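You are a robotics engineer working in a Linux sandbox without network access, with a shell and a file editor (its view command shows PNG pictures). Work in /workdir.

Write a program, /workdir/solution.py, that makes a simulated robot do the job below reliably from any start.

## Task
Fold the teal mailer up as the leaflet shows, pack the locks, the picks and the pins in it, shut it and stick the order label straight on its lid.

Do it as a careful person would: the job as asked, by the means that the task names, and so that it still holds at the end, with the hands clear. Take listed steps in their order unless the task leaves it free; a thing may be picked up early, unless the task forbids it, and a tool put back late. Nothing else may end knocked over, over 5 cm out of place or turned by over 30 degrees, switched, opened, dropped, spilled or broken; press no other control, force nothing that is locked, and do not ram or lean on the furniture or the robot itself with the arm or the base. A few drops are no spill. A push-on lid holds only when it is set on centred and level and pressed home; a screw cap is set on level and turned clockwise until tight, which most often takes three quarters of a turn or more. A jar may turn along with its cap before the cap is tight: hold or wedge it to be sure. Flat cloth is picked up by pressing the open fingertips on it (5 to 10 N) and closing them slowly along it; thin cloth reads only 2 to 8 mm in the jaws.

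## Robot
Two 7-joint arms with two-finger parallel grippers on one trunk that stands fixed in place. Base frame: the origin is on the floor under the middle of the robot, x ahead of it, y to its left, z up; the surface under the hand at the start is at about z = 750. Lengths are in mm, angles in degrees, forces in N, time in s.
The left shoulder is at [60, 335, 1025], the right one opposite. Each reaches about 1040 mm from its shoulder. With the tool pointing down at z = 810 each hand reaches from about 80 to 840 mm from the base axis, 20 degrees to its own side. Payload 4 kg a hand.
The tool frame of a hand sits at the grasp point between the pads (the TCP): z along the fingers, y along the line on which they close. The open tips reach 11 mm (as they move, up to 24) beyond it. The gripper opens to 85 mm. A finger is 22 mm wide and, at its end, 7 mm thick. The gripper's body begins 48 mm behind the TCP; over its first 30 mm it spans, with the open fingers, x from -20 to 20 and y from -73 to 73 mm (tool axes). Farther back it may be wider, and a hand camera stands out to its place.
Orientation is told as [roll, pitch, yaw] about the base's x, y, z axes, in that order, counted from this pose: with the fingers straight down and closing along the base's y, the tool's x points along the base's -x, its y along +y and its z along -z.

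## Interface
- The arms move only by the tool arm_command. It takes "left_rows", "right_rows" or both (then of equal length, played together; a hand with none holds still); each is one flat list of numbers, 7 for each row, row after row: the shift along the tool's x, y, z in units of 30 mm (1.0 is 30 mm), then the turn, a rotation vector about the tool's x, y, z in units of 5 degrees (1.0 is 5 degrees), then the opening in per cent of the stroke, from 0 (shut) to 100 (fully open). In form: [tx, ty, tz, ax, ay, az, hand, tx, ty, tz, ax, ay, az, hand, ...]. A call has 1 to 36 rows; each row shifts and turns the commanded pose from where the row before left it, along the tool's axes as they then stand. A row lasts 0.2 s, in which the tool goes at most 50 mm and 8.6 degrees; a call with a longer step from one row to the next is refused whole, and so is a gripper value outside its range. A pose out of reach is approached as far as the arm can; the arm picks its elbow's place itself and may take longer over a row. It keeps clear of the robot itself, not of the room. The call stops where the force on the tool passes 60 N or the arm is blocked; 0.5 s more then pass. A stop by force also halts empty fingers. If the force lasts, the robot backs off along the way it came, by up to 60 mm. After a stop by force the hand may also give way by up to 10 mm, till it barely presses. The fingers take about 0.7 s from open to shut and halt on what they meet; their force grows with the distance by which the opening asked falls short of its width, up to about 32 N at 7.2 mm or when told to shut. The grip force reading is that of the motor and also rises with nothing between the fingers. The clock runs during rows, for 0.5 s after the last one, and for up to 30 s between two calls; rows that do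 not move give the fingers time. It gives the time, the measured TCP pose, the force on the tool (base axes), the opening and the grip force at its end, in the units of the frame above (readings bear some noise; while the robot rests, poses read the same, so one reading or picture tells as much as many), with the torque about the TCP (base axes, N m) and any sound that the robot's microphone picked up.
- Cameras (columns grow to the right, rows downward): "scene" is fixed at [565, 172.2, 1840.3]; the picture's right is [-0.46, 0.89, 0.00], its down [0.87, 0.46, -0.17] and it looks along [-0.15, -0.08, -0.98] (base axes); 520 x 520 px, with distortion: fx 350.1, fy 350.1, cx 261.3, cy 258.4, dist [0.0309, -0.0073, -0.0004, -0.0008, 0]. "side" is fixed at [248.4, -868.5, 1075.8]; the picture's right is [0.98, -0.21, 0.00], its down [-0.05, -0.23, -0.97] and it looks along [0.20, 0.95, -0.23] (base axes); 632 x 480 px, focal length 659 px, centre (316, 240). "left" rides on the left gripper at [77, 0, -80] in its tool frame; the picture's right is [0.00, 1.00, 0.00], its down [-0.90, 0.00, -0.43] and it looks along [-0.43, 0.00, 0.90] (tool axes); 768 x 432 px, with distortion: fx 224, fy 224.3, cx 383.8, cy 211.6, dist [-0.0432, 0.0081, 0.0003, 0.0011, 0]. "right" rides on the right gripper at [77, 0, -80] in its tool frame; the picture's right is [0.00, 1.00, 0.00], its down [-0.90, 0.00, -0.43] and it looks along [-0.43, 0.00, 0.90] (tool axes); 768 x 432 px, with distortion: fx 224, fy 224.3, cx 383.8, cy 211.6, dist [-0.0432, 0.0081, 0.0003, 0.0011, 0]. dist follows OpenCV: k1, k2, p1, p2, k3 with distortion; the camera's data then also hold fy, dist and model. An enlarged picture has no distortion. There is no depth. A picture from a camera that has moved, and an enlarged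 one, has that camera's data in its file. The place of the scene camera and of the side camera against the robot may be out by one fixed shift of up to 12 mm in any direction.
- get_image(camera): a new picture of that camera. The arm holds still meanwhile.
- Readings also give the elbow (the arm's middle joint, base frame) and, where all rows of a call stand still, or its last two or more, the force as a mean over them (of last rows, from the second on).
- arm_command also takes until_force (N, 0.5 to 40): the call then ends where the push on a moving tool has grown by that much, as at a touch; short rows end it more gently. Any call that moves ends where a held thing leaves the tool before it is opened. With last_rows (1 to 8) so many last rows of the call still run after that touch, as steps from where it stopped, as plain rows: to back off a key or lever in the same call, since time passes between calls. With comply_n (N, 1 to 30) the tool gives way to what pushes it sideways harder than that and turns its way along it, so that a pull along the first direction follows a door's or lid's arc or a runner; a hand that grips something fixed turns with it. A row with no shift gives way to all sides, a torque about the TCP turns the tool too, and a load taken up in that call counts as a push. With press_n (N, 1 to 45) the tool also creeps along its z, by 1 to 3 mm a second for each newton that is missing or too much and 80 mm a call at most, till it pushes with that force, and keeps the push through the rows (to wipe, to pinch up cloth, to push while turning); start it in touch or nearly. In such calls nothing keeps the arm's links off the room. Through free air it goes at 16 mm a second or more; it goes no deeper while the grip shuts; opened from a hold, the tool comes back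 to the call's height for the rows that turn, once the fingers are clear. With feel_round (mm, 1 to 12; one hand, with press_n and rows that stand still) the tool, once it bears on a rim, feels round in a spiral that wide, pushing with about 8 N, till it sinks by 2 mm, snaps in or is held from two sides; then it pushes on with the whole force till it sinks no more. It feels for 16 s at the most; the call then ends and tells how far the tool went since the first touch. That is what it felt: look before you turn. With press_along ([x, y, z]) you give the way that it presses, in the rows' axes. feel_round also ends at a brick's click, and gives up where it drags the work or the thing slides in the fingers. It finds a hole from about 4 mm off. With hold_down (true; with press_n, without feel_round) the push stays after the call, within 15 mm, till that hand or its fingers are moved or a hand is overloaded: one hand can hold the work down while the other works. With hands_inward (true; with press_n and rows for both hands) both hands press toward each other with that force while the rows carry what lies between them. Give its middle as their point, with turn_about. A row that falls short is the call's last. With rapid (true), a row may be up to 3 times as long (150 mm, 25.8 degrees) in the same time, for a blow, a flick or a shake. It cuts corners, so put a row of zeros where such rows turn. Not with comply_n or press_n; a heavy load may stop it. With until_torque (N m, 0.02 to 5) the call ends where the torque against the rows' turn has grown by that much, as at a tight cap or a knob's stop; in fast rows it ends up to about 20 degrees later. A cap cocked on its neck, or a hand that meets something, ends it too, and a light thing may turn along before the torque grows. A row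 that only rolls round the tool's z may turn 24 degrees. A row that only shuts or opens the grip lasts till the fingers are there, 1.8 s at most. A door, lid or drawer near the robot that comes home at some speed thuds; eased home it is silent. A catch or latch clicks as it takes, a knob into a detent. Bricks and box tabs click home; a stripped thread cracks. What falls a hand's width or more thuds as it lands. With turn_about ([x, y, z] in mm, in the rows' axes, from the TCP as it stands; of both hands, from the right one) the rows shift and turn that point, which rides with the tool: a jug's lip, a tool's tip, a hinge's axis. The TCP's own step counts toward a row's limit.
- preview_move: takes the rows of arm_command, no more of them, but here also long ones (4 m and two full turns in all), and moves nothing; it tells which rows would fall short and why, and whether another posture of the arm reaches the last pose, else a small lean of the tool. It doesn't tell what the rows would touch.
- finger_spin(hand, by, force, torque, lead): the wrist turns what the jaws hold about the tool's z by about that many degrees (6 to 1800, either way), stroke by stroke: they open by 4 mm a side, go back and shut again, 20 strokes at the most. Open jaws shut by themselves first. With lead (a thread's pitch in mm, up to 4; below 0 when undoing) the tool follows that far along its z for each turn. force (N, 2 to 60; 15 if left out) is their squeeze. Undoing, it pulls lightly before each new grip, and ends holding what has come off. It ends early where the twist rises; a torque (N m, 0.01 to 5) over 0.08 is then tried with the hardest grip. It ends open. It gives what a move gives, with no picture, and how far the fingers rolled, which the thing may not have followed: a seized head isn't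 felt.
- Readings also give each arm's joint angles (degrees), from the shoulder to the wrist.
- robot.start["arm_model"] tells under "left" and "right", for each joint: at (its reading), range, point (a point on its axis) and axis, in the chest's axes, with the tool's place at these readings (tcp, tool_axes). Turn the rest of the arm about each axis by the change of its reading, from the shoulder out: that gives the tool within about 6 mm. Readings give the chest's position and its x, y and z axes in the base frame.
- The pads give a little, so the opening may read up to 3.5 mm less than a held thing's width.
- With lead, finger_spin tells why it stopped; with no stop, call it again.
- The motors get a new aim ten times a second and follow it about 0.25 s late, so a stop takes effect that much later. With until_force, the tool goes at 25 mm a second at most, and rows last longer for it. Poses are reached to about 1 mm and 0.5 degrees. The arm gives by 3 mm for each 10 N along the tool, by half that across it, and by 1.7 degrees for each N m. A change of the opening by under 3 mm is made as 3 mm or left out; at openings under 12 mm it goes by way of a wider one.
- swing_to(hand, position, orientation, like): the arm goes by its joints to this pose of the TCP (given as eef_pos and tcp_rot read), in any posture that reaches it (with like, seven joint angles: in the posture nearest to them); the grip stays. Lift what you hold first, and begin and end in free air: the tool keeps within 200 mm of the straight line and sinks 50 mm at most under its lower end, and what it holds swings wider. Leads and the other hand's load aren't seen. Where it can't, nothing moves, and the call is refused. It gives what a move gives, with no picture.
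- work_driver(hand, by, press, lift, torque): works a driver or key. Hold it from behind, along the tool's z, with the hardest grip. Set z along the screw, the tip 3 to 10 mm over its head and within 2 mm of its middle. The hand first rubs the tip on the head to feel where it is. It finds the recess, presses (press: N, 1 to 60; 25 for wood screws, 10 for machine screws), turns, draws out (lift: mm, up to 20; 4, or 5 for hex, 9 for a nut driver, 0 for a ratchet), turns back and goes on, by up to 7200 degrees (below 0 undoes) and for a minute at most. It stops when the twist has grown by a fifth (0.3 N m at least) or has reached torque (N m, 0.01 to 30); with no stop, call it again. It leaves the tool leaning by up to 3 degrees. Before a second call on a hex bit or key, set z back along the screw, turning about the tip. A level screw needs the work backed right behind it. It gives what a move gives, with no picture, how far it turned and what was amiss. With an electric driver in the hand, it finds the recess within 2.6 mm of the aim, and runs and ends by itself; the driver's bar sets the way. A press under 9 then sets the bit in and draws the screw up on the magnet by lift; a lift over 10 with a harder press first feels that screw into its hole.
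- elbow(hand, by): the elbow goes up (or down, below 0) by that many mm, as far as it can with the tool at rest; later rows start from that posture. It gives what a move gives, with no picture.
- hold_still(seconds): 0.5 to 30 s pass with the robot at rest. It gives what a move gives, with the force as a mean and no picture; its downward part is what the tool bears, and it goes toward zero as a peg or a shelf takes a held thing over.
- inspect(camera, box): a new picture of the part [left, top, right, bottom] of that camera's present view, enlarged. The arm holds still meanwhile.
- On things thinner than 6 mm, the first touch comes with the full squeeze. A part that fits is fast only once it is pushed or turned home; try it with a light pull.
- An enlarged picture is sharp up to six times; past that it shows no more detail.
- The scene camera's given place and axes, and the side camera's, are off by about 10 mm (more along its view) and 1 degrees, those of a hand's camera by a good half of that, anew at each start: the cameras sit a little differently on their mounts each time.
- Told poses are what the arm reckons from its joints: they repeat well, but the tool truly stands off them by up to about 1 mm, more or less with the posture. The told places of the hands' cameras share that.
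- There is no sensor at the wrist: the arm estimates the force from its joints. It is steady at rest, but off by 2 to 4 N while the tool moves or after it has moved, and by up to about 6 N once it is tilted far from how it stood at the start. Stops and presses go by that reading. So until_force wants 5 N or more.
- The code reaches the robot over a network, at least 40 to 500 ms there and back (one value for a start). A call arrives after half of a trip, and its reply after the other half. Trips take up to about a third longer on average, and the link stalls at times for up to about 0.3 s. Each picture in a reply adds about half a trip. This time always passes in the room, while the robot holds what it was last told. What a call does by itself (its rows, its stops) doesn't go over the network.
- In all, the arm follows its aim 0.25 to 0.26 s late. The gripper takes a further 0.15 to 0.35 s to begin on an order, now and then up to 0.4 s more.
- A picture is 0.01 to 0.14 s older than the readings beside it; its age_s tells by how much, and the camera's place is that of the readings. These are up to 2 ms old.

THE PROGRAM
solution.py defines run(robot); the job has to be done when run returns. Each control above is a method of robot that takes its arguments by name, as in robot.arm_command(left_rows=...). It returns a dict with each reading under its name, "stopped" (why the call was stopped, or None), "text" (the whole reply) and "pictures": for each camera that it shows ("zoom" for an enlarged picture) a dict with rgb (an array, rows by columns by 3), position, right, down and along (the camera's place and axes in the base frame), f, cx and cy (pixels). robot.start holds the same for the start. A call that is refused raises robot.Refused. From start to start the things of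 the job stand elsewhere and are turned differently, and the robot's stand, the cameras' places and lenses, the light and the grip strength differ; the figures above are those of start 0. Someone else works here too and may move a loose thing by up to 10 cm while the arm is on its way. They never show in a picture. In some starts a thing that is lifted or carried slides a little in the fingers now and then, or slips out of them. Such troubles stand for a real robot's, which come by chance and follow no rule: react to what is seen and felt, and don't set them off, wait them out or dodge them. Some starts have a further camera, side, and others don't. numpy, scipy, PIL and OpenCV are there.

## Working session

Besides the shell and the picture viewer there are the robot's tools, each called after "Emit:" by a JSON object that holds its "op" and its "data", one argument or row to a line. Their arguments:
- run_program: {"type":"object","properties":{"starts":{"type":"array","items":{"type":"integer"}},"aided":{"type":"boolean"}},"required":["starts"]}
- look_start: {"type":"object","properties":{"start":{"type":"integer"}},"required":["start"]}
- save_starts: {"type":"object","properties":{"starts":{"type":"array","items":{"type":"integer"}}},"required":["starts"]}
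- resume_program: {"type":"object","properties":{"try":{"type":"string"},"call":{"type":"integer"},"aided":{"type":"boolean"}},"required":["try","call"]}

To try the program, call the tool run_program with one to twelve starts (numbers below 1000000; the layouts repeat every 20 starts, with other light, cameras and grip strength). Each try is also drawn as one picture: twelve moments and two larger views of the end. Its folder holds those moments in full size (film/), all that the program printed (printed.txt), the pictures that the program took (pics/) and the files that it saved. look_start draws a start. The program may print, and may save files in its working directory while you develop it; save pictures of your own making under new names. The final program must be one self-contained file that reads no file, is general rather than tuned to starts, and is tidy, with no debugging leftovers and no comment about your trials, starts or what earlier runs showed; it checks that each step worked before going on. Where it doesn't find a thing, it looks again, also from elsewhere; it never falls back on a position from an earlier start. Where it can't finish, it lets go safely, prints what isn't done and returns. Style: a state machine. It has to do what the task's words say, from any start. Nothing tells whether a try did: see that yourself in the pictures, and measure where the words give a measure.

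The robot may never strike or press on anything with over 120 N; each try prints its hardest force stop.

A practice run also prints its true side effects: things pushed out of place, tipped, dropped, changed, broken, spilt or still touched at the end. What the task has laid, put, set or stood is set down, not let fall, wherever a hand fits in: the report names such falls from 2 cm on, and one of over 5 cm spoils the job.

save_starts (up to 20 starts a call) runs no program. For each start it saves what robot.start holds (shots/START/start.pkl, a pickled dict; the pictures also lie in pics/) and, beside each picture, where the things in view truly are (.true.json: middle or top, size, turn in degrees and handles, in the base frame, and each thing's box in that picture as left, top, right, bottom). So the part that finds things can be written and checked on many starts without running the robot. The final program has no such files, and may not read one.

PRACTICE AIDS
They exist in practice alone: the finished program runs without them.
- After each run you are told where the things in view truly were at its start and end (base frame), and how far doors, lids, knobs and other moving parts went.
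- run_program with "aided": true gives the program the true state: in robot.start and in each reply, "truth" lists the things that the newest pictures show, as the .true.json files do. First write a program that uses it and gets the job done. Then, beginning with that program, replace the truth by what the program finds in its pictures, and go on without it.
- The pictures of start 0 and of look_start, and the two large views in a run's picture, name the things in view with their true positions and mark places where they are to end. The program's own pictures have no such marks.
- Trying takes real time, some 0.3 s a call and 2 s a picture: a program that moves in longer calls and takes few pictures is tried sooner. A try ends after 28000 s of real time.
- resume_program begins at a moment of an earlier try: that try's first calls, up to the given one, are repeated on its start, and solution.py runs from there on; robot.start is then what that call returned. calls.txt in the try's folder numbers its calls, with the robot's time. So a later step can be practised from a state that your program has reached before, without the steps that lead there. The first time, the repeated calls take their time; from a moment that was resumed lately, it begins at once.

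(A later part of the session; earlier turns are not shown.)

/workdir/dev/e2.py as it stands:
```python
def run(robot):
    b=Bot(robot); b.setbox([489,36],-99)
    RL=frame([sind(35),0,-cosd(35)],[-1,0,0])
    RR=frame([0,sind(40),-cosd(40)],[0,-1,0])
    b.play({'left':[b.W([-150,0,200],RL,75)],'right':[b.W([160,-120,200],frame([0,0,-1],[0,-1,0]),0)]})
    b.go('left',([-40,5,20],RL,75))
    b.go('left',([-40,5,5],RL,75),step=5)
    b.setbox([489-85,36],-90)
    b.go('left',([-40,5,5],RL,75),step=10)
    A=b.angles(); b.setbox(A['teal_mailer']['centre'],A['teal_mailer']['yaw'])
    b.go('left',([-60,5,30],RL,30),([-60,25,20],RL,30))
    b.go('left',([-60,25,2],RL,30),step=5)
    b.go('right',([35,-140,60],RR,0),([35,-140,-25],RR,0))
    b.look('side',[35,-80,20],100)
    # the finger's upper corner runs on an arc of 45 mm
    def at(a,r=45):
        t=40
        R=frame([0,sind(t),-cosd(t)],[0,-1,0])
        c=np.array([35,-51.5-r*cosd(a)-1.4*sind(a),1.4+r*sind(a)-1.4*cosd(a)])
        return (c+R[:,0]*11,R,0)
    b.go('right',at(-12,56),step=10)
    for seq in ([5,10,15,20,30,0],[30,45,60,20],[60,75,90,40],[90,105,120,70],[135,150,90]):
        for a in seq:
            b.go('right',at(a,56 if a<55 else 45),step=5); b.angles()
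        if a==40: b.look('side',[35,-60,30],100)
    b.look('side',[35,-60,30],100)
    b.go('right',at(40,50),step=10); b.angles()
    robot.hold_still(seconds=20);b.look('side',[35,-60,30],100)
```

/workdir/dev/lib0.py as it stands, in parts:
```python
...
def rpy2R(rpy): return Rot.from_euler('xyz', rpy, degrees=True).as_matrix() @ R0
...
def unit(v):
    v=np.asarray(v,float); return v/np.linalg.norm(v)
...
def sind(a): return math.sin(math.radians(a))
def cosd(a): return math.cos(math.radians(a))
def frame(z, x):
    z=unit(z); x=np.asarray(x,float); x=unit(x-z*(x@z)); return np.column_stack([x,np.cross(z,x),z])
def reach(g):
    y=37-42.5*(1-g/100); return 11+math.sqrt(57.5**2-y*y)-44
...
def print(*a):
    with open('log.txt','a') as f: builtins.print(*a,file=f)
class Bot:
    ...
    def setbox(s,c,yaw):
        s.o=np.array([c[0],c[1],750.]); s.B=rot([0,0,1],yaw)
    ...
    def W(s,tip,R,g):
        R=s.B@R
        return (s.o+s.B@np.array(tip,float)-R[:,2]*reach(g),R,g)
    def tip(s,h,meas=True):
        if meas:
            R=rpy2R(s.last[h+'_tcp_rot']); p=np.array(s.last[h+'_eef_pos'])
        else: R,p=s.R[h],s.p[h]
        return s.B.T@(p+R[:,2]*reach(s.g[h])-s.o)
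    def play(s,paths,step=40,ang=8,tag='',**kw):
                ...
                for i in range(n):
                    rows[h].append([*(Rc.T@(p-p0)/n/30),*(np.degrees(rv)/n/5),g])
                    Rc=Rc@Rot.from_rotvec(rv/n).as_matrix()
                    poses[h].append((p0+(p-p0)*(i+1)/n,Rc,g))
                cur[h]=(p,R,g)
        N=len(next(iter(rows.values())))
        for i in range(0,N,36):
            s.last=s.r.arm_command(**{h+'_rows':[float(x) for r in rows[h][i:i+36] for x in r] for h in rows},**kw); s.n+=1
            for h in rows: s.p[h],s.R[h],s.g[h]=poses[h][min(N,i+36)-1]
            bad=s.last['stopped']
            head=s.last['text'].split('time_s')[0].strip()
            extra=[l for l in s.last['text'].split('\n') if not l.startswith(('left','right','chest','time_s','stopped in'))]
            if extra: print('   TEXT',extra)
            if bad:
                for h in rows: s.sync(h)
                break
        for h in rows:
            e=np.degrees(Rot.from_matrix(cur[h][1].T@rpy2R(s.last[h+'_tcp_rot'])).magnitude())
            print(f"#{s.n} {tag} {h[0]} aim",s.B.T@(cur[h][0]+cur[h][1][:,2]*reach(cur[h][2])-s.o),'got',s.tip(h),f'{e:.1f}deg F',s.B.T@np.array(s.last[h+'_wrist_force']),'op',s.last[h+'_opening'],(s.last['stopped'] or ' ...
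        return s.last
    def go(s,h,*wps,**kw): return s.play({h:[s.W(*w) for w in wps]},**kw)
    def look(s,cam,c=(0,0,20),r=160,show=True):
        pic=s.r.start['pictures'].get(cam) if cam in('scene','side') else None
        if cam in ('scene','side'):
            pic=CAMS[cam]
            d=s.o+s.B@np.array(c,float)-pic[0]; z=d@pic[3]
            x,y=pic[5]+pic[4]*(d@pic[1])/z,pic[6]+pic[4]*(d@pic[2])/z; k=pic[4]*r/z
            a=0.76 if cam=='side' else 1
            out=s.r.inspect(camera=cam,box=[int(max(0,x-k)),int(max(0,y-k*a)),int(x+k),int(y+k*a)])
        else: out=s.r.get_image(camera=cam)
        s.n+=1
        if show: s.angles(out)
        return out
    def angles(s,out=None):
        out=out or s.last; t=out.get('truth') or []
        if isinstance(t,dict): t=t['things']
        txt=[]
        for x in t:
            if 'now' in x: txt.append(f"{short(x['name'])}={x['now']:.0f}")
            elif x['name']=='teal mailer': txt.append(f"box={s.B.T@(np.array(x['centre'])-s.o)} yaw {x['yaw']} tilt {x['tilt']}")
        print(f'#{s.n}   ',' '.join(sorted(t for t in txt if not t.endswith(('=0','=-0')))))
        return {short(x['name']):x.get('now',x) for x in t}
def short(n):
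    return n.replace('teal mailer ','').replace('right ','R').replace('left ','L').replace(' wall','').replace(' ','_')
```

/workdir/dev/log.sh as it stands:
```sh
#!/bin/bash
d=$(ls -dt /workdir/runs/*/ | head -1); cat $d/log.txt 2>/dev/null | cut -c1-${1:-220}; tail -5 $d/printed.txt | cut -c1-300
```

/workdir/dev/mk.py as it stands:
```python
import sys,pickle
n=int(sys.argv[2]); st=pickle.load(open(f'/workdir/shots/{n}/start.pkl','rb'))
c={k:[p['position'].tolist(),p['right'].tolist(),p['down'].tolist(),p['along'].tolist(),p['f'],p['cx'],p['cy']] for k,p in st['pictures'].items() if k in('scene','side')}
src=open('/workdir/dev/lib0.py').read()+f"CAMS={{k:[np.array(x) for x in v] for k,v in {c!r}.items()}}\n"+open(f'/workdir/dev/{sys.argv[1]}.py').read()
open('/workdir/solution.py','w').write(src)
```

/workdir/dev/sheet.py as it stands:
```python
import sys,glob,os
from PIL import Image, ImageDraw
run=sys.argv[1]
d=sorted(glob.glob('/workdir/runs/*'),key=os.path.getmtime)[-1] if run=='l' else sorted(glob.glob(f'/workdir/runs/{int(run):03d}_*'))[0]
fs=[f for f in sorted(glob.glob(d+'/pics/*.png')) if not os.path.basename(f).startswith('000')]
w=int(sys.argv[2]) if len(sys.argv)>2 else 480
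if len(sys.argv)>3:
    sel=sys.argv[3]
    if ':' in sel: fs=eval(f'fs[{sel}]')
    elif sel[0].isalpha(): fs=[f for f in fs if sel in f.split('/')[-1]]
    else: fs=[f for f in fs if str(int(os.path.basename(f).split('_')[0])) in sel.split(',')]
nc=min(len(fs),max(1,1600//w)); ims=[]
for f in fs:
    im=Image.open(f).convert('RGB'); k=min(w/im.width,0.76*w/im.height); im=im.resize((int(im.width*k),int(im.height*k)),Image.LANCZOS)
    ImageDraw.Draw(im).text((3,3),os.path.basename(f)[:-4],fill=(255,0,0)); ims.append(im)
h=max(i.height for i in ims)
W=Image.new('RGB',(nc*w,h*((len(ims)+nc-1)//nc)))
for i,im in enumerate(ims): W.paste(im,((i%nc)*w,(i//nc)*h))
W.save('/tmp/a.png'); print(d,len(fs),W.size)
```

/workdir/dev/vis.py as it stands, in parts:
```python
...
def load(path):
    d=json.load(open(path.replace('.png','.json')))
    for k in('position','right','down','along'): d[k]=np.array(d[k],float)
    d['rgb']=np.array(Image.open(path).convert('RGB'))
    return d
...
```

View /tmp/a.png

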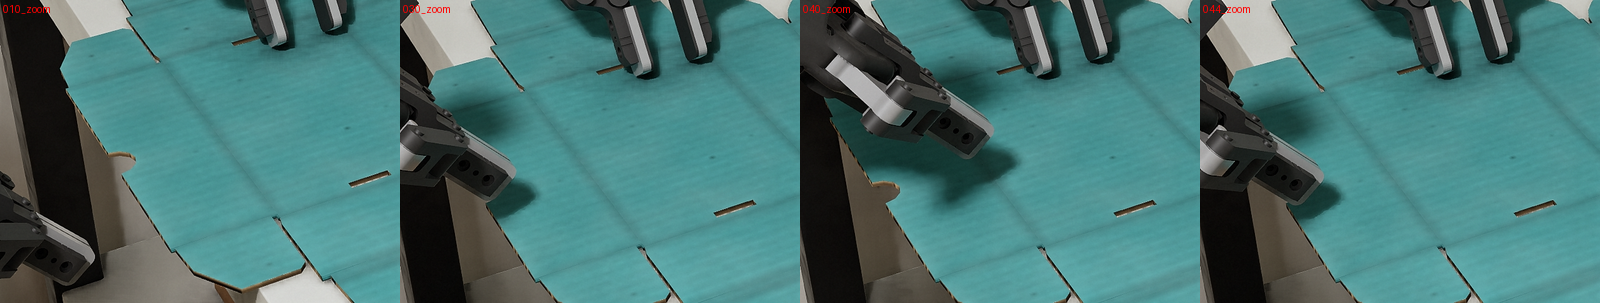

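```bash
cd /workdir; python3 - <<'E'
s=open('dev/lib0.py').read()
a=s.index("        for h in rows:\n            e=np.degrees"); e=s.index("        return s.last\n    def go")
s=s[:a]+'''        f=lambda v,d=1:' '.join(f'{x:.{d}f}' for x in v)
        txt=f'#{s.n} {tag}'
        for h in rows:
            e=np.degrees(Rot.from_matrix(cur[h][1].T@rpy2R(s.last[h+'_tcp_rot'])).magnitude())
            aim=s.B.T@(cur[h][0]+cur[h][1][:,2]*reach(cur[h][2])-s.o)
            txt+=f" {h[0]}[{f(aim,0)}] d({f(s.tip(h)-aim)}){f' {e:.0f}deg' if e>1 else ''} F({f(s.B.T@np.array(s.last[h+'_wrist_force']))})"
        if s.last['stopped']: txt+=' STOP '+s.last['stopped'][:100]
        print(txt,'|',s.angles(quiet=True)['txt'])
'''+s[e:]
a=s.index("    def angles("); e=s.index("def short(")
s=s[:a]+'''    def angles(s,out=None,quiet=False):
        out=out or s.last; t=out.get('truth') or []
        txt=[]; A={short(x['name']):x.get('now',x) for x in t}
        for k,x in A.items():
            if k=='teal_mailer':
                c=s.B.T@(np.array(x['centre'])-s.o); yaw=x['yaw']-np.degrees(np.arctan2(s.B[1,0],s.B[0,0]))
                st=f"box({c[0]:.0f},{c[1]:.0f},{c[2]:.0f}) {yaw:.0f}deg"+(f" tilt {x['tilt']}" if x['tilt'] else '')
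            elif not isinstance(x,dict): st=f'{x:.0f}'.replace('-0','0')
            else: continue
            if s.seen.get(k,'0')!=st: txt.append(st if k=='teal_mailer' else f'{k}={st}')
            s.seen[k]=st
        A['txt']=' '.join(sorted(txt))
        if not quiet and txt: print(f'#{s.n}   ',A['txt'])
        return A
'''+s[e:]
s=s.replace("s.n=0","s.n=0; s.seen={}")
open('dev/lib0.py','w').write(s)
s=open('dev/e2.py').read()
s=s.replace("b.go('right',at(-12,56),step=10)","b.go('right',at(-30,45),step=10)").replace("[5,10,15,20,30,0],[30,45,60,20]","[-15,-10,-5,0,5,10,20,-20],[20,30,45,60,10]").replace("b.go('right',at(a,56 if a<55 else 45),step=5); b.angles()","b.go('right',at(a,45),step=5)")
s=s.replace("b.setbox([489-85,36],-90)","b.setbox([489-100,36],-90)").replace("[-60,25,2]","[-60,25,4]")
open('dev/e2.py','w').write(s)
E
python3 dev/mk.py e2 4
```

```text
(no output)
```

Emit:
{"op": "run_program", "data": {
  "starts": [4],
  "aided": true
}}

```text
start 4: the program ran to its end; ended at 76 s after 38 calls; force stops 0; side effects: order box is still touched; picture: runs/010_start4/film.png
truly, at the start (base frame, mm): teal mailer middle [489.0, 36.0, 751.0], turned -99.0 degrees; locks middle [543.0, 450.0, 767.0], turned -12.0 degrees; teal mailer inside top [493.0, 35.0, 753.0], turned -99.0 degrees; picks middle [507.0, 315.0, 767.0], turned -10.0 degrees; pins middle [525.0, 383.0, 767.0], turned -19.0 degrees; order label middle [478.0, -306.0, 825.0], turned -90.0 degrees; goods board middle [525.0, 383.0, 754.0], turned -15.0 degrees; teal mailer left inner wall middle [517.0, 211.0, 751.0], turned to -0.0 degrees (shut 90.0, open 0.0); label cassette middle [720.0, 370.0, 774.0], turned -90.0 degrees; teal mailer left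 wall top middle [512.0, 181.0, 751.0], turned to -0.0 degrees (shut 90.0, open 0.0); teal mailer right outer wall middle [471.0, -79.0, 751.0], turned to -0.0 degrees (shut 90.0, open 0.0); teal mailer right wall top middle [467.0, -109.0, 751.0], turned to -0.0 degrees (shut 90.0, open 0.0); teal mailer right inner wall middle [462.0, -139.0, 751.0], turned to -0.0 degrees (shut 90.0, open 0.0); teal mailer right front ear middle [396.0, -58.0, 751.0], turned to -0.0 degrees (shut 90.0, open 0.0); teal mailer left outer wall middle [507.0, 151.0, 751.0], turned to -0.0 degrees (shut 90.0, open 0.0); teal mailer right back ear middle [549.0, -82.0, 751.0], turned to 0.0 degrees (shut 90.0, open 0.0)
truly, at the end (base frame, mm): teal mailer middle [446.0, 35.0, 751.0], turned -83.0 degrees; locks middle [543.0, 450.0, 767.0], turned -12.0 degrees; teal mailer inside top [450.0, 35.0, 753.0], turned -83.0 degrees; picks middle [507.0, 315.0, 767.0], turned -10.0 degrees; pins middle [525.0, 383.0, 767.0], turned -19.0 degrees; order label middle [478.0, -306.0, 825.0], turned -90.0 degrees; teal mailer left outer wall middle [432.0, 150.0, 752.0], turned to 0.8 degrees (shut 90.0, open 0.0); teal mailer front wall middle [368.0, 26.0, 757.0], turned to 11.6 degrees (shut 90.0, open 0.0); teal mailer left back ear middle [510.0, 150.0, 752.0], turned to 1.4 degrees (shut 90.0, open 0.0); teal mailer left wall top middle [428.0, 181.0, 752.0], turned to -0.0 degrees (shut 90.0, open 0.0); teal mailer back wall middle [524.0, 44.0, 752.0], turned to 0.1 degrees (shut 90.0, open 0.0); teal mailer left front ear middle [357.0, 132.0, 757.0], turned to 0.4 degrees (shut 90.0, open 0.0); teal mailer right front ear middle [382.0, -81.0, 757.0], turned to 0.0 degrees (shut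 90.0, open 0.0); teal mailer left inner wall middle [425.0, 210.0, 753.0], turned to -0.0 degrees (shut 90.0, open 0.0); teal mailer left lid wing middle [590.0, 149.0, 752.0], turned to 1.4 degrees (shut 90.0, open 0.0); teal mailer lid middle [601.0, 53.0, 752.0], turned to 0.2 degrees (shut 90.0, open 0.0)
truly, parts that move: teal mailer left inner wall turns from 90 (shut) to 0 (open) degrees: -0 at the start, -0 to -0 on the way, -0 at the end; teal mailer left wall top turns from 90 (shut) to 0 (open) degrees: -0 at the start, -0 to -0 on the way, -0 at the end; teal mailer right outer wall turns from 90 (shut) to 0 (open) degrees: -0 at the start, -0 to 0.1 on the way, 0.1 at the end; teal mailer right wall top turns from 90 (shut) to 0 (open) degrees: -0 at the start, -0 to -0 on the way, -0 at the end; teal mailer right inner wall turns from 90 (shut) to 0 (open) degrees: -0 at the start, -0 to -0 on the way, -0 at the end; teal mailer right front ear turns from 90 (shut) to 0 (open) degrees: -0 at the start, -0 to -0 on the way, 0 at the end; teal mailer left outer wall turns from 90 (shut) to 0 (open) degrees: -0 at the start, -0 to 6 on the way, 0.8 at the end; teal mailer right back ear turns from 90 (shut) to 0 (open) degrees: 0 at the start, 0 to 0 on the way, 0 at the end
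```

```bash
cd /workdir; dev/log.sh; python3 dev/sheet.py l 400
```

```text
#1  l[-150 -0 200] d(-0.3 -0.4 -0.3) F(-1.7 -1.3 -2.1) r[160 -120 200] d(0.4 -0.1 -0.0) F(0.7 -0.5 -0.4) | box(0,0,1) 0deg
#2  l[-40 5 20] d(0.7 -0.9 0.1) F(-1.5 -2.7 -1.4) | 
#3  l[-40 5 5] d(0.5 0.4 3.6) F(-1.7 -4.0 5.7) | box(-0,1,1) 0deg
#4  l[-40 5 5] d(0.2 3.0 3.2) F(-2.0 2.2 5.1) | box(0,45,1) 1deg
#5  l[-60 25 20] d(-0.1 -0.5 0.5) F(-2.0 -1.5 -2.1) | box(0,0,2) 0deg
#6  l[-60 25 4] d(-0.4 -0.6 4.7) F(-4.0 -2.9 9.8) | box(0,0,1) 0deg
#7  r[35 -140 -25] d(0.1 -0.6 -0.6) F(-0.2 -1.0 -0.5) | 
#9  r[35 -98 -29] d(0.2 -0.4 -0.6) F(0.4 -0.0 -1.4) | 
#10  r[35 -103 -19] d(0.1 -0.7 -0.1) F(-0.2 -0.7 -2.2) | front=1
#11  r[35 -104 -15] d(0.4 -0.9 -0.4) F(0.4 -1.7 -3.0) | front=3
#12  r[35 -105 -11] d(0.7 -1.0 -0.2) F(1.3 -1.3 -3.6) | box(0,1,2) 1deg front=6
#13  r[35 -105 -7] d(0.6 -1.1 -0.5) F(0.4 -1.2 -4.3) | front=7
#14  r[35 -105 -3] d(0.8 -0.4 -0.7) F(2.3 -2.4 -4.0) | Lback_ear=1 Llid_wing=1 Louter=1 box(0,2,3) 1deg tilt 1 front=8
#15  r[35 -104 1] d(-0.1 -1.2 -0.7) F(1.9 -2.5 -3.6) | Lback_ear=2 Louter=2 box(0,2,5) 1deg tilt 2 front=9
#16  r[35 -103 8] d(0.6 -1.2 -1.2) F(0.5 -3.6 -6.6) | Lback_ear=3 Llid_wing=3 Louter=4 back=1 box(1,3,8) 2deg tilt 4 front=12
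#17  r[35 -102 -22] d(-0.2 0.4 -1.1) F(-0.4 -0.3 -1.3) | Lback_ear=1 Llid_wing=1 Louter=1 back=0 box(2,5,1) 3deg front=1
#18  r[35 -103 8] d(0.4 -0.9 -1.1) F(0.1 -2.4 -4.9) | Lback_ear=3 Llid_wing=2 Louter=3 back=1 box(2,5,7) 3deg tilt 3 front=10
#19  r[35 -100 16] d(1.6 -1.1 -0.9) F(3.6 -3.5 -5.0) | Lback_ear=4 Llid_wing=3 Louter=5 box(2,7,10) 4deg tilt 5 front=14
#20  r[35 -93 25] d(2.4 -1.9 -0.9) F(3.1 -4.8 -4.5) | Lback_ear=6 Llid_wing=4 Louter=6 back=2 box(1,11,12) 6deg tilt 6 front=19
#21  r[35 -84 33] d(1.9 -1.8 -0.5) F(1.8 -4.4 -3.4) | Lback_ear=4 Louter=5 box(2,13,11) 7deg tilt 5 front=32
#22  r[35 -104 1] d(-0.2 -0.7 -0.5) F(0.7 0.3 -0.5) | Lback_ear=1 Llid_wing=1 Louter=1 back=0 box(1,12,1) 6deg front=12
#23  r[35 -84 33] d(-0.0 -0.3 0.2) F(0.7 -0.4 -1.0) | 
#24  r[35 -73 37] d(0.3 -0.5 0.0) F(0.2 -2.5 -0.9) | 
#25  r[35 -61 39] d(0.6 -0.9 0.4) F(-0.0 -2.4 -0.2) | 
#26  r[35 -95 22] d(0.5 -0.5 0.6) F(0.1 -0.1 -1.9) | 
#28  r[35 -61 39] d(0.1 -0.2 -0.6) F(-0.3 -1.9 -2.3) | 
#29  r[35 -50 38] d(0.0 -0.6 0.0) F(0.9 -1.4 -2.3) | 
#30  r[35 -39 34] d(0.5 -0.0 0.0) F(-1.0 -0.9 -1.6) | 
#31  r[35 -77 36] d(0.2 -1.4 -0.3) F(-0.2 -0.2 -0.5) | 
#32  r[35 -29 27] d(0.2 -0.5 0.6) F(-0.3 -1.5 -0.8) | 
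#33  r[35 -22 18] d(-0.4 -1.1 1.0) F(-0.6 -1.6 -0.5) | 
#34  r[35 -61 39] d(0.0 -1.3 0.5) F(0.4 0.5 -0.2) | 
#36  r[35 -99 25] d(0.4 -1.0 0.7) F(0.1 -1.8 -1.0) | 
/workdir/runs/010_start4 4 (1600, 303)
```

View /tmp/a.png

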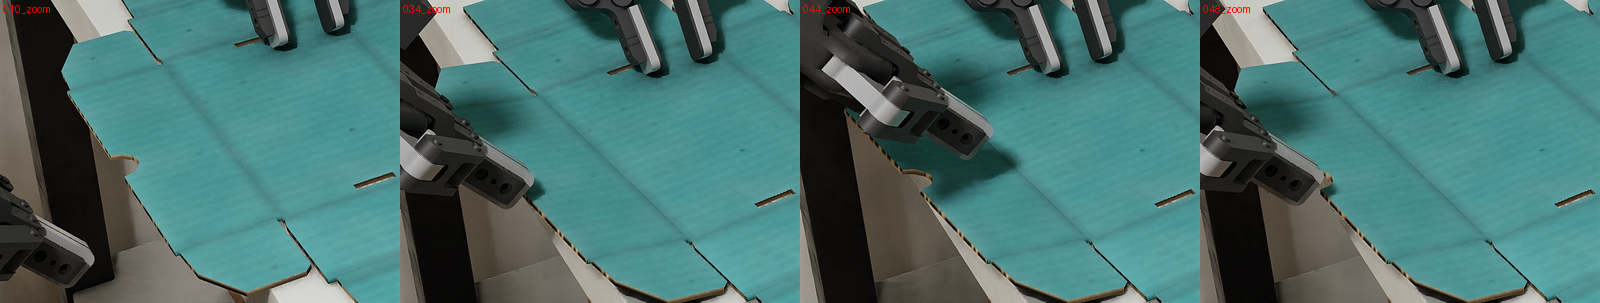

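```bash
cd /workdir; cat > dev/e3.py <<'E'
Z=np.array([0,0,1.])
def lean(d,t,cam):
    d=unit(d); return frame(-d*sind(t)-Z*cosd(t),cam)
def relocate(b):
    A=b.angles(quiet=True)['teal_mailer']; b.setbox(A['centre'],A['yaw'])
def lift(b,h,hinge,d,L,pre,top,R,off=11,step=2.5):
    hinge=np.array(hinge,float); d=np.array(d,float)
    b.go(h,(hinge+d*(L+off+5)+Z*25,R,0))
    b.go(h,(hinge+d*(L+off+5)-Z*0.5,R,0),step=6)
    b.go(h,(hinge+d*(L+off-pre)-Z*0.5,R,0),step=3)
    for part in np.array_split(np.arange(5,top+1,5),3):
        b.go(h,*[(hinge+d*(off+(L-pre)*cosd(a))+Z*((L-pre*0.4)*sind(a)-0.5),R,0) for a in part],step=step)
def run(robot):
    b=Bot(robot); b.setbox([387,94],-90)
    RL=lean([-1,0,0],40,[-1,0,0])
    RR=lean([0,-1,0],-1,[0,-1,0])
    b.play({'left':[b.W([-150,0,200],RL,0)],'right':[b.W([60,-120,200],RR,0)]})
    b.go('left',([30,-5,20],RL,0))
    b.go('left',([30,-5,0],RL,0),step=5)
    lift(b,'right',[22,-51.5,0],[0,-1,0],55,9,45,RR)
    b.go('right',([22,-125,38],RR,0),step=8)
    b.look('side',[0,-60,30],120)
    b.go('right',([22,-125,5],RR,0))
    def at(a):
        if a<=90: return ([22,-51.5-11-1.4-55*cosd(a),max(5,55*sind(a)-12)],RR,0)
        return ([22,-51.5-11-1.4-43*cosd(a),1.4+43*sind(a)],RR,0)
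    b.go('right',*[at(a) for a in range(25,61,5)],step=5)
    b.go('right',*[at(a) for a in range(65,91,5)],step=5)
    b.go('right',([22,-100,43],RR,0),step=8)
    for a in (105,120):
        b.go('right',at(a),step=5)
        b.go('right',([22,-100,43],RR,0),step=8)
    b.look('side',[0,-60,30],120)
    robot.hold_still(seconds=30); b.n+=1; b.look('side',[0,-60,30],120)
E
python3 dev/mk.py e3 0
```

```text
(no output)
```

Emit:
{"op": "run_program", "data": {
  "starts": [0],
  "aided": true
}}

```text
start 0: the program ran to its end; ended at 72 s after 22 calls; force stops 0; side effects: order box is still touched; picture: runs/011_start0/film.png
truly, at the start (base frame, mm): teal mailer middle [387.0, 94.0, 751.0], turned -90.0 degrees; locks middle [470.0, 456.0, 767.0], turned -99.0 degrees; teal mailer inside top [391.0, 94.0, 753.0], turned -90.0 degrees; picks middle [333.0, 484.0, 767.0], turned -97.0 degrees; pins middle [401.0, 470.0, 767.0], turned -106.0 degrees; order label middle [396.0, -253.0, 825.0], turned -89.0 degrees; goods board middle [401.0, 470.0, 754.0], turned -102.0 degrees; teal mailer right outer wall middle [387.0, -22.0, 751.0], turned to -0.0 degrees (shut 90.0, open 0.0); parcel middle [592.0, 620.0, 785.0], turned -90.0 degrees; teal mailer right front ear middle [310.0, -13.0, 751.0], turned to -0.0 degrees (shut 90.0, open 0.0); teal mailer right wall top middle [387.0, -53.0, 751.0], turned to -0.0 degrees (shut 90.0, open 0.0); teal mailer front wall middle [308.0, 94.0, 751.0], turned to 0.0 degrees (shut 90.0, open 0.0); teal mailer right back ear middle [465.0, -13.0, 751.0], turned to 0.0 degrees (shut 90.0, open 0.0); teal mailer back wall middle [466.0, 94.0, 751.0], turned to -0.0 degrees (shut 90.0, open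 0.0); teal mailer right inner wall middle [387.0, -83.0, 751.0], turned to -0.0 degrees (shut 90.0, open 0.0); label cassette middle [620.0, 420.0, 774.0], turned -90.0 degrees
truly, at the end (base frame, mm): teal mailer middle [391.0, 93.0, 751.0], turned -90.0 degrees; locks middle [470.0, 456.0, 767.0], turned -99.0 degrees; teal mailer inside top [395.0, 93.0, 753.0], turned -90.0 degrees; picks middle [333.0, 484.0, 767.0], turned -97.0 degrees; pins middle [401.0, 470.0, 767.0], turned -106.0 degrees; order label middle [396.0, -253.0, 825.0], turned -89.0 degrees; teal mailer front wall middle [312.0, 93.0, 751.0], turned to 0.0 degrees (shut 90.0, open 0.0); teal mailer back wall middle [470.0, 93.0, 751.0], turned to 0.0 degrees (shut 90.0, open 0.0); teal mailer right outer wall middle [391.0, -23.0, 751.0], turned to 0.0 degrees (shut 90.0, open 0.0); teal mailer right front ear middle [313.0, -14.0, 752.0], turned to 0.0 degrees (shut 90.0, open 0.0); teal mailer right back ear middle [469.0, -14.0, 751.0], turned to 0.0 degrees (shut 90.0, open 0.0); teal mailer left outer wall middle [391.0, 209.0, 752.0], turned to 0.0 degrees (shut 90.0, open 0.0); teal mailer right wall top middle [391.0, -54.0, 752.0], turned to -0.0 degrees (shut 90.0, open 0.0); teal mailer left front ear middle [313.0, 200.0, 752.0], turned to 0.0 degrees (shut 90.0, open 0.0); teal mailer left back ear middle [468.0, 201.0, 752.0], turned to 0.0 degrees (shut 90.0, open 0.0); teal mailer left wall top middle [390.0, 240.0, 752.0], turned to -0.0 degrees (shut 90.0, open 0.0)
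truly, parts that move: teal mailer right outer wall turns from 90 (shut) to 0 (open) degrees: -0 at the start, -0 to -0 on the way, 0 at the end; teal mailer right front ear turns from 90 (shut) to 0 (open) degrees: -0 at the start, -0 to -0 on the way, 0 at the end; teal mailer right wall top turns from 90 (shut) to 0 (open) degrees: -0 at the start, -0 to -0 on the way, -0 at the end; teal mailer front wall turns from 90 (shut) to 0 (open) degrees: 0 at the start, 0 to 0 on the way, 0 at the end; teal mailer right back ear turns from 90 (shut) to 0 (open) degrees: 0 at the start, 0 to 0 on the way, 0 at the end; teal mailer back wall turns from 90 (shut) to 0 (open) degrees: -0 at the start, -0 to -0 on the way, 0 at the end; teal mailer right inner wall turns from 90 (shut) to 0 (open) degrees: -0 at the start, -0 to -0 on the way, -0 at the end; teal mailer left inner wall turns from 90 (shut) to 0 (open) degrees: -0 at the start, -0 to -0 on the way, -0 at the end
```

```bash
cd /workdir; dev/log.sh; python3 dev/sheet.py l 400
```

```text
#1  l[-150 -0 200] d(0.3 0.4 0.0) F(1.0 -0.7 2.5) r[60 -120 200] d(0.5 0.0 0.2) F(0.4 -0.1 -0.9) | box(0,0,1) -0deg
#2  l[30 -5 20] d(-0.7 -0.0 0.5) F(2.8 0.6 2.4) | 
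#3  l[30 -5 0] d(0.3 0.3 9.5) F(-2.6 -2.3 24.1) | 
#4  r[22 -122 25] d(0.3 -0.5 -0.3) F(1.0 -0.7 -1.0) | 
#5  r[22 -122 -0] d(0.3 -0.6 0.4) F(1.1 -1.4 1.7) | 
#6  r[22 -108 -0] d(0.4 -6.5 0.5) F(2.3 -10.7 4.4) | box(0,2,1) -0deg
#7  r[22 -107 13] d(0.3 -0.0 0.2) F(-0.8 -0.1 -0.8) | box(1,4,1) -0deg
#8  r[22 -102 25] d(-0.4 -0.6 0.2) F(-0.9 -0.4 -0.5) | 
#9  r[22 -95 36] d(-0.3 -0.5 -0.1) F(0.2 -0.5 0.2) | 
#10  r[22 -125 38] d(0.8 -0.4 -0.5) F(-0.9 -1.1 0.1) | 
#12  r[22 -125 5] d(-0.3 -0.2 -0.4) F(0.5 -0.2 0.0) | 
#13  r[22 -91 36] d(-0.1 -1.2 -0.5) F(-0.5 0.2 -1.1) | 
#14  r[22 -64 43] d(0.8 -0.1 -0.9) F(-0.3 -0.4 -0.4) | 
#15  r[22 -100 43] d(-0.2 -0.6 -0.2) F(0.3 -0.4 0.6) | 
#16  r[22 -53 43] d(0.4 -0.8 -0.1) F(-0.5 0.1 0.6) | 
#17  r[22 -100 43] d(0.1 -0.5 -0.0) F(0.1 -0.0 0.7) | 
#18  r[22 -42 39] d(-0.5 -2.0 0.3) F(0.1 -3.4 1.8) | 
#19  r[22 -100 43] d(-0.3 -0.7 0.4) F(-1.0 -1.4 0.4) | 
/workdir/runs/011_start0 3 (1200, 303)
```

View /tmp/a.png

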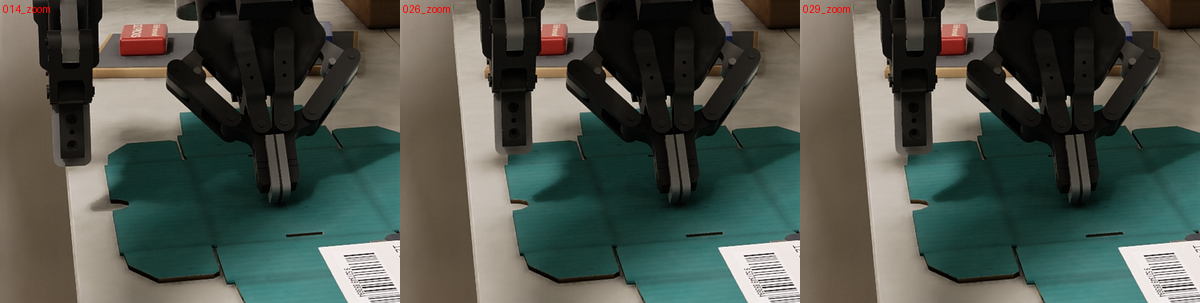

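```bash
cd /workdir; python3 - <<'E'
s=open('dev/e3.py').read()
open('dev/lib0.py','a').write(s[:s.index('def lift')])
E
cat > dev/e3.py <<'E'
def run(robot):
    b=Bot(robot); b.setbox([387,94],-90)
    RL=lean([-1,0,0],40,[-1,0,0])
    RR=lean([0,-1,0],-1,[0,-1,0])
    b.play({'left':[b.W([-150,0,200],RL,0)],'right':[b.W([60,-120,200],RR,0)]})
    b.go('left',([30,-5,20],RL,0))
    b.go('left',([30,-5,-6],RL,0),step=5)
    b.go('right',([22,-122,25],RR,0))
    b.go('right',([22,-122,-0.5],RR,0),step=6)
    pre=10
    for a in (0,3,6,9,12,15,20,25,30,35,40,45):
        b.play({'left':[b.W([30,-11,-6],RL,0)],'right':[b.W([22,-62.5-(55-pre)*cosd(a),(55-pre*.4)*sind(a)-0.5],RR,0)]},step=2)
        if a>10 and b.angles()['front']<4: return
    b.play({'left':[b.W([30,-5,-3],RL,0)],'right':[b.W([22,-125,38],RR,0)]},step=8)
    b.look('side',[0,-60,30],120)
    b.go('right',([22,-125,5],RR,0))
    def at(a):
        if a<=90: return ([22,-51.5-11-1.4-55*cosd(a),max(5,55*sind(a)-12)],RR,0)
        return ([22,-51.5-11-1.4-43*cosd(a),1.4+43*sind(a)],RR,0)
    b.go('right',*[at(a) for a in range(25,61,5)],step=5)
    b.go('right',*[at(a) for a in range(65,91,5)],step=5)
    b.go('right',([22,-100,43],RR,0),step=8)
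    for a in (105,120):
        b.go('right',at(a),step=5)
        b.go('right',([22,-100,43],RR,0),step=8)
    b.look('side',[0,-60,30],120)
    robot.hold_still(seconds=30); b.n+=1; b.look('side',[0,-60,30],120)
E
python3 dev/mk.py e3 0
```

```text
(no output)
```

Emit:
{"op": "run_program", "data": {
  "starts": [0],
  "aided": true
}}

```text
start 0: the program ran to its end; ended at 82 s after 30 calls; force stops 0; side effects: order box is still touched; picture: runs/012_start0/film.png
truly, at the start (base frame, mm): teal mailer middle [387.0, 94.0, 751.0], turned -90.0 degrees; locks middle [470.0, 456.0, 767.0], turned -99.0 degrees; teal mailer inside top [391.0, 94.0, 753.0], turned -90.0 degrees; picks middle [333.0, 484.0, 767.0], turned -97.0 degrees; pins middle [401.0, 470.0, 767.0], turned -106.0 degrees; order label middle [396.0, -253.0, 825.0], turned -89.0 degrees; goods board middle [401.0, 470.0, 754.0], turned -102.0 degrees; teal mailer right outer wall middle [387.0, -22.0, 751.0], turned to -0.0 degrees (shut 90.0, open 0.0); parcel middle [592.0, 620.0, 785.0], turned -90.0 degrees; teal mailer right front ear middle [310.0, -13.0, 751.0], turned to -0.0 degrees (shut 90.0, open 0.0); teal mailer right wall top middle [387.0, -53.0, 751.0], turned to -0.0 degrees (shut 90.0, open 0.0); teal mailer front wall middle [308.0, 94.0, 751.0], turned to 0.0 degrees (shut 90.0, open 0.0); teal mailer right back ear middle [465.0, -13.0, 751.0], turned to 0.0 degrees (shut 90.0, open 0.0); teal mailer back wall middle [466.0, 94.0, 751.0], turned to -0.0 degrees (shut 90.0, open 0.0); teal mailer right inner wall middle [387.0, -83.0, 751.0], turned to -0.0 degrees (shut 90.0, open 0.0); label cassette middle [620.0, 420.0, 774.0], turned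 -90.0 degrees
truly, at the end (base frame, mm): teal mailer middle [388.0, 93.0, 751.0], turned -90.0 degrees; locks middle [470.0, 456.0, 767.0], turned -99.0 degrees; teal mailer inside top [392.0, 93.0, 753.0], turned -90.0 degrees; picks middle [333.0, 484.0, 767.0], turned -97.0 degrees; pins middle [401.0, 470.0, 767.0], turned -106.0 degrees; order label middle [396.0, -253.0, 825.0], turned -89.0 degrees; teal mailer front wall middle [316.0, 93.0, 770.0], turned to 41.8 degrees (shut 90.0, open 0.0); teal mailer back wall middle [467.0, 93.0, 751.0], turned to 0.0 degrees (shut 90.0, open 0.0); teal mailer right front ear middle [317.0, -14.0, 769.0], turned to -0.0 degrees (shut 90.0, open 0.0); teal mailer right outer wall middle [388.0, -23.0, 751.0], turned to 0.0 degrees (shut 90.0, open 0.0); teal mailer right back ear middle [466.0, -14.0, 751.0], turned to 0.0 degrees (shut 90.0, open 0.0); teal mailer left outer wall middle [388.0, 209.0, 751.0], turned to 0.0 degrees (shut 90.0, open 0.0); teal mailer right wall top middle [388.0, -54.0, 751.0], turned to -0.0 degrees (shut 90.0, open 0.0); teal mailer left front ear middle [317.0, 200.0, 769.0], turned to -0.0 degrees (shut 90.0, open 0.0); teal mailer left back ear middle [465.0, 201.0, 751.0], turned to 0.0 degrees (shut 90.0, open 0.0); teal mailer left wall top middle [387.0, 240.0, 751.0], turned to -0.0 degrees (shut 90.0, open 0.0)
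truly, parts that move: teal mailer right outer wall turns from 90 (shut) to 0 (open) degrees: -0 at the start, -0 to -0 on the way, 0 at the end; teal mailer right front ear turns from 90 (shut) to 0 (open) degrees: -0 at the start, -0 to -0 on the way, -0 at the end; teal mailer right wall top turns from 90 (shut) to 0 (open) degrees: -0 at the start, -0 to -0 on the way, -0 at the end; teal mailer front wall turns from 90 (shut) to 0 (open) degrees: 0 at the start, 0 to 84.8 on the way, 41.8 at the end; teal mailer right back ear turns from 90 (shut) to 0 (open) degrees: 0 at the start, 0 to 0 on the way, 0 at the end; teal mailer back wall turns from 90 (shut) to 0 (open) degrees: -0 at the start, -0 to -0 on the way, 0 at the end; teal mailer right inner wall turns from 90 (shut) to 0 (open) degrees: -0 at the start, -0 to -0 on the way, -0 at the end; teal mailer left inner wall turns from 90 (shut) to 0 (open) degrees: -0 at the start, -0 to -0 on the way, -0 at the end
```

```bash
cd /workdir; dev/log.sh
```

```text
#1  l[-150 -0 200] d(0.3 0.4 0.0) F(1.0 -0.7 2.5) r[60 -120 200] d(0.5 0.0 0.2) F(0.4 -0.1 -0.9) | box(0,0,1) -0deg
#2  l[30 -5 20] d(-0.7 -0.0 0.5) F(2.8 0.6 2.4) | 
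#3  l[30 -5 -6] d(0.4 0.5 15.4) F(-5.0 -4.8 38.6) | 
#4  r[22 -122 25] d(0.3 -0.8 -0.2) F(1.2 -0.7 0.9) | 
#5  r[22 -122 -0] d(-0.0 -0.8 0.3) F(0.6 -0.7 0.8) | 
#6  l[30 -11 -6] d(0.5 6.5 15.4) 2deg F(-2.4 4.2 36.5) r[22 -108 -0] d(0.5 -9.7 0.6) F(2.0 -13.3 5.4) | 
#7  l[30 -11 -6] d(0.5 6.5 15.4) 2deg F(-2.3 4.1 36.5) r[22 -107 2] d(0.6 -9.8 -1.6) 1deg F(0.5 -12.6 0.5) | front=1
#8  l[30 -11 -6] d(0.5 6.5 15.4) 2deg F(-2.3 4.0 36.6) r[22 -107 5] d(0.5 -9.7 -1.9) 1deg F(0.6 -12.1 -0.1) | front=3
#9  l[30 -11 -6] d(0.5 6.5 15.4) 2deg F(-2.2 4.1 36.5) r[22 -107 7] d(0.5 -9.9 -2.7) 1deg F(1.1 -13.2 -0.3) | front=5
#10  l[30 -11 -6] d(0.5 6.6 15.4) 2deg F(-2.1 4.1 36.5) r[22 -107 10] d(0.4 -9.9 -2.3) 1deg F(0.8 -13.0 -0.3) | front=8
#11  l[30 -11 -6] d(0.5 6.6 15.4) 2deg F(-2.1 4.1 36.6) r[22 -106 13] d(0.5 -10.1 -2.5) 1deg F(0.6 -12.6 -0.8) | front=11
#12  l[30 -11 -6] d(0.5 6.6 15.4) 2deg F(-2.2 4.1 36.6) r[22 -105 17] d(0.5 -10.0 -2.5) 1deg F(-0.6 -13.2 -1.4) | front=15
#13  l[30 -11 -6] d(0.6 6.6 15.4) 2deg F(-2.0 4.3 36.5) r[22 -103 21] d(0.6 -10.6 -2.3) 1deg F(-0.0 -14.4 -0.1) | front=20
#14  l[30 -11 -6] d(0.6 6.8 15.4) 2deg F(-2.0 4.3 36.4) r[22 -101 25] d(0.5 -10.3 -1.3) 1deg F(0.5 -14.6 1.1) | front=26
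#15  l[30 -11 -6] d(0.6 6.8 15.4) 2deg F(-2.0 4.3 36.4) r[22 -99 29] d(0.6 -10.1 -1.0) 1deg F(1.4 -14.7 3.0) | front=30
#16  l[30 -11 -6] d(0.6 6.8 15.4) 2deg F(-2.0 4.3 36.4) r[22 -97 32] d(0.6 -9.8 -0.1) 1deg F(1.9 -14.0 4.6) | box(0,1,1) -0deg front=36
#17  l[30 -11 -6] d(0.6 6.8 15.4) 2deg F(-2.0 4.5 36.4) r[22 -94 36] d(0.4 -9.3 0.9) 1deg F(2.3 -13.8 6.6) | front=41
#18  l[30 -5 -3] d(0.6 0.8 12.5) F(-2.0 -2.5 28.5) r[22 -125 38] d(0.2 -0.5 0.1) F(0.0 0.1 -1.0) | front=16
#20  r[22 -125 5] d(-0.2 0.5 -0.0) F(0.3 0.5 -0.5) | 
#21  r[22 -91 36] d(-0.2 -4.9 1.7) F(1.9 -8.8 3.6) | front=53
#22  r[22 -64 43] d(-0.8 -4.5 1.7) F(0.6 -8.9 4.9) | front=85
#23  r[22 -100 43] d(0.1 0.7 -0.3) F(0.6 -1.1 0.7) | front=42
#24  r[22 -53 43] d(0.1 0.0 0.1) F(1.6 -0.6 1.3) | box(1,1,1) -0deg
#25  r[22 -100 43] d(0.3 -0.3 0.8) F(-0.1 -0.9 -0.3) | 
#26  r[22 -42 39] d(-0.6 -2.4 0.1) F(-0.0 -4.6 0.9) | 
#27  r[22 -100 43] d(0.3 -0.4 -0.2) F(-0.7 -0.3 0.2) | 
```

```bash
cd /workdir; python3 - <<'E'
s=open('dev/lib0.py').read()
s=s.replace("        s.o=np.zeros(3); s.B=np.eye(3); s.n=0; s.seen={}\n","""        s.o=np.zeros(3); s.B=np.eye(3); s.n=0; s.seen={}
        if RESUME:
            s.n=RESUME['n']; s.o=np.array(RESUME['o']); s.B=np.array(RESUME['B']); s.g=RESUME['g']
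            s.p={h:np.array(v) for h,v in RESUME['p'].items()}; s.R={h:np.array(v) for h,v in RESUME['R'].items()}
    def dump(s):
        import json
        with open('state.txt','a') as f: f.write(json.dumps(dict(n=s.n,o=s.o.tolist(),B=s.B.tolist(),g=s.g,p={h:v.tolist() for h,v in s.p.items()},R={h:v.tolist() for h,v in s.R.items()}))+'\\n')
    def wait(s,t):
        s.last=s.r.hold_still(seconds=t); s.n+=1; s.dump(); print(f'#{s.n} wait {t}',s.angles(quiet=True)['txt'])
""")
s=s.replace("        print(txt,'|',s.angles(quiet=True)['txt'])\n","        print(txt,'|',s.angles(quiet=True)['txt']); s.dump()\n")
s=s.replace("        if show: s.angles(out)\n","        if show: s.angles(out)\n        s.dump()\n")
open('dev/lib0.py','w').write(s)
E
cat > dev/mk.py <<'E'
import sys,pickle,glob,json
n=int(sys.argv[2]); st=pickle.load(open(f'/workdir/shots/{n}/start.pkl','rb'))
c={k:[p['position'].tolist(),p['right'].tolist(),p['down'].tolist(),p['along'].tolist(),p['f'],p['cx'],p['cy']] for k,p in st['pictures'].items() if k in('scene','side')}
res=None
if len(sys.argv)>3:
    d=glob.glob(f'/workdir/runs/{int(sys.argv[3]):03d}_*')[0]
    res=[r for r in map(json.loads,open(d+'/state.txt')) if r['n']<=int(sys.argv[4])][-1]; assert res['n']==int(sys.argv[4]),res['n']
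src=open('/workdir/dev/lib0.py').read()+f"CAMS={{k:[np.array(x) for x in v] for k,v in {c!r}.items()}}\nRESUME={res!r}\n"+open(f'/workdir/dev/{sys.argv[1]}.py').read()
open('/workdir/solution.py','w').write(src)
E
cat > dev/e3.py <<'E'
def run(robot):
    b=Bot(robot); b.setbox([387,94],-90)
    RL=lean([-1,0,0],40,[-1,0,0])
    RR=lean([0,-1,0],-1,[0,-1,0])
    b.play({'left':[b.W([-150,0,200],RL,0)],'right':[b.W([60,-120,200],RR,0)]})
    b.go('left',([30,-5,20],RL,0))
    b.go('left',([30,-5,-6],RL,0),step=5)
    b.go('right',([22,-122,25],RR,0))
    b.go('right',([22,-122,-0.5],RR,0),step=6)
    pre=10
    for A in ([0],range(3,46,3)):
        b.play({'left':[b.W([30,-11,-6],RL,0)],'right':[b.W([22,-62.5-(55-pre)*cosd(a),(55-pre*.4)*sind(a)-0.5],RR,0) for a in A]},step=3)
    b.play({'left':[b.W([30,-5,-3],RL,0)],'right':[b.W([22,-125,38],RR,0)]},step=8)
    b.go('right',([22,-125,5],RR,0))
    b.go('left',([30,-5,20],RL,0),([0,32,20],RL,0))
    b.go('left',([0,32,-3],RL,0),step=5)
    def at(a):
        if a<=90: return ([22,-51.5-11-1.4-55*cosd(a),max(5,55*sind(a)-15)],RR,0)
        return ([22,-51.5-11-1.4*sind(a)-42*cosd(a),1.4-1.4*cosd(a)+42*sind(a)],RR,0)
    lo=15
    for top,hold in ((90,0),(90,10),(120,0),(120,0),(120,10),(145,0),(160,0),(175,0),(175,10)):
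        b.go('right',*[at(a) for a in range(lo,top+1,5)],step=8,tag=f'to {top}')
        if hold: b.wait(hold)
        lo=int(b.angles(quiet=True)['front']*0.3//5*5)
        b.go('right',*[at(a) for a in range(top-5,lo-1,-10)],step=12)
    b.look('side',[0,-60,30],120)
    b.wait(30)
E
python3 dev/mk.py e3 0
```

```text
(no output)
```

Emit:
{"op": "run_program", "data": {
  "starts": [0],
  "aided": true
}}

```text
start 0: the program ran to its end; ended at 159 s after 34 calls; force stops 0; side effects: order box is still touched; picture: runs/013_start0/film.png
truly, at the start (base frame, mm): teal mailer middle [387.0, 94.0, 751.0], turned -90.0 degrees; locks middle [470.0, 456.0, 767.0], turned -99.0 degrees; teal mailer inside top [391.0, 94.0, 753.0], turned -90.0 degrees; picks middle [333.0, 484.0, 767.0], turned -97.0 degrees; pins middle [401.0, 470.0, 767.0], turned -106.0 degrees; order label middle [396.0, -253.0, 825.0], turned -89.0 degrees; goods board middle [401.0, 470.0, 754.0], turned -102.0 degrees; teal mailer right outer wall middle [387.0, -22.0, 751.0], turned to -0.0 degrees (shut 90.0, open 0.0); parcel middle [592.0, 620.0, 785.0], turned -90.0 degrees; teal mailer right front ear middle [310.0, -13.0, 751.0], turned to -0.0 degrees (shut 90.0, open 0.0); teal mailer right wall top middle [387.0, -53.0, 751.0], turned to -0.0 degrees (shut 90.0, open 0.0); teal mailer front wall middle [308.0, 94.0, 751.0], turned to 0.0 degrees (shut 90.0, open 0.0); teal mailer right back ear middle [465.0, -13.0, 751.0], turned to 0.0 degrees (shut 90.0, open 0.0); teal mailer back wall middle [466.0, 94.0, 751.0], turned to -0.0 degrees (shut 90.0, open 0.0); teal mailer right inner wall middle [387.0, -83.0, 751.0], turned to -0.0 degrees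 (shut 90.0, open 0.0); label cassette middle [620.0, 420.0, 774.0], turned -90.0 degrees
truly, at the end (base frame, mm): teal mailer middle [389.0, 93.0, 751.0], turned -90.0 degrees; locks middle [470.0, 456.0, 767.0], turned -99.0 degrees; teal mailer inside top [393.0, 93.0, 753.0], turned -90.0 degrees; picks middle [333.0, 484.0, 767.0], turned -97.0 degrees; pins middle [401.0, 470.0, 767.0], turned -106.0 degrees; order label middle [396.0, -253.0, 825.0], turned -89.0 degrees; teal mailer back wall middle [468.0, 93.0, 751.0], turned to 0.0 degrees (shut 90.0, open 0.0); teal mailer front wall middle [340.0, 93.0, 779.0], turned to 96.3 degrees (shut 90.0, open 0.0); teal mailer right front ear middle [324.0, -8.0, 779.0], turned to -44.9 degrees (shut 90.0, open 0.0); teal mailer left back ear middle [466.0, 201.0, 751.0], turned to 0.0 degrees (shut 90.0, open 0.0); teal mailer left outer wall middle [389.0, 209.0, 751.0], turned to 0.0 degrees (shut 90.0, open 0.0); teal mailer lid middle [545.0, 93.0, 751.0], turned to -0.0 degrees (shut 90.0, open 0.0); teal mailer left front ear middle [324.0, 194.0, 779.0], turned to -44.9 degrees (shut 90.0, open 0.0); teal mailer right back ear middle [466.0, -14.0, 751.0], turned to 0.0 degrees (shut 90.0, open 0.0); teal mailer right outer wall middle [389.0, -23.0, 751.0], turned to 0.0 degrees (shut 90.0, open 0.0); teal mailer left wall top middle [389.0, 240.0, 752.0], turned to -0.0 degrees (shut 90.0, open 0.0)
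truly, parts that move: teal mailer right outer wall turns from 90 (shut) to 0 (open) degrees: -0 at the start, -0 to -0 on the way, 0 at the end; teal mailer right front ear turns from 90 (shut) to 0 (open) degrees: -0 at the start, -78.4 to -0 on the way, -44.9 at the end; teal mailer right wall top turns from 90 (shut) to 0 (open) degrees: -0 at the start, -0 to -0 on the way, -0 at the end; teal mailer front wall turns from 90 (shut) to 0 (open) degrees: 0 at the start, 0 to 160.9 on the way, 96.3 at the end; teal mailer right back ear turns from 90 (shut) to 0 (open) degrees: 0 at the start, 0 to 0 on the way, 0 at the end; teal mailer back wall turns from 90 (shut) to 0 (open) degrees: -0 at the start, -0 to -0 on the way, 0 at the end; teal mailer right inner wall turns from 90 (shut) to 0 (open) degrees: -0 at the start, -0 to -0 on the way, -0 at the end; teal mailer left inner wall turns from 90 (shut) to 0 (open) degrees: -0 at the start, -0 to -0 on the way, -0 at the end
```

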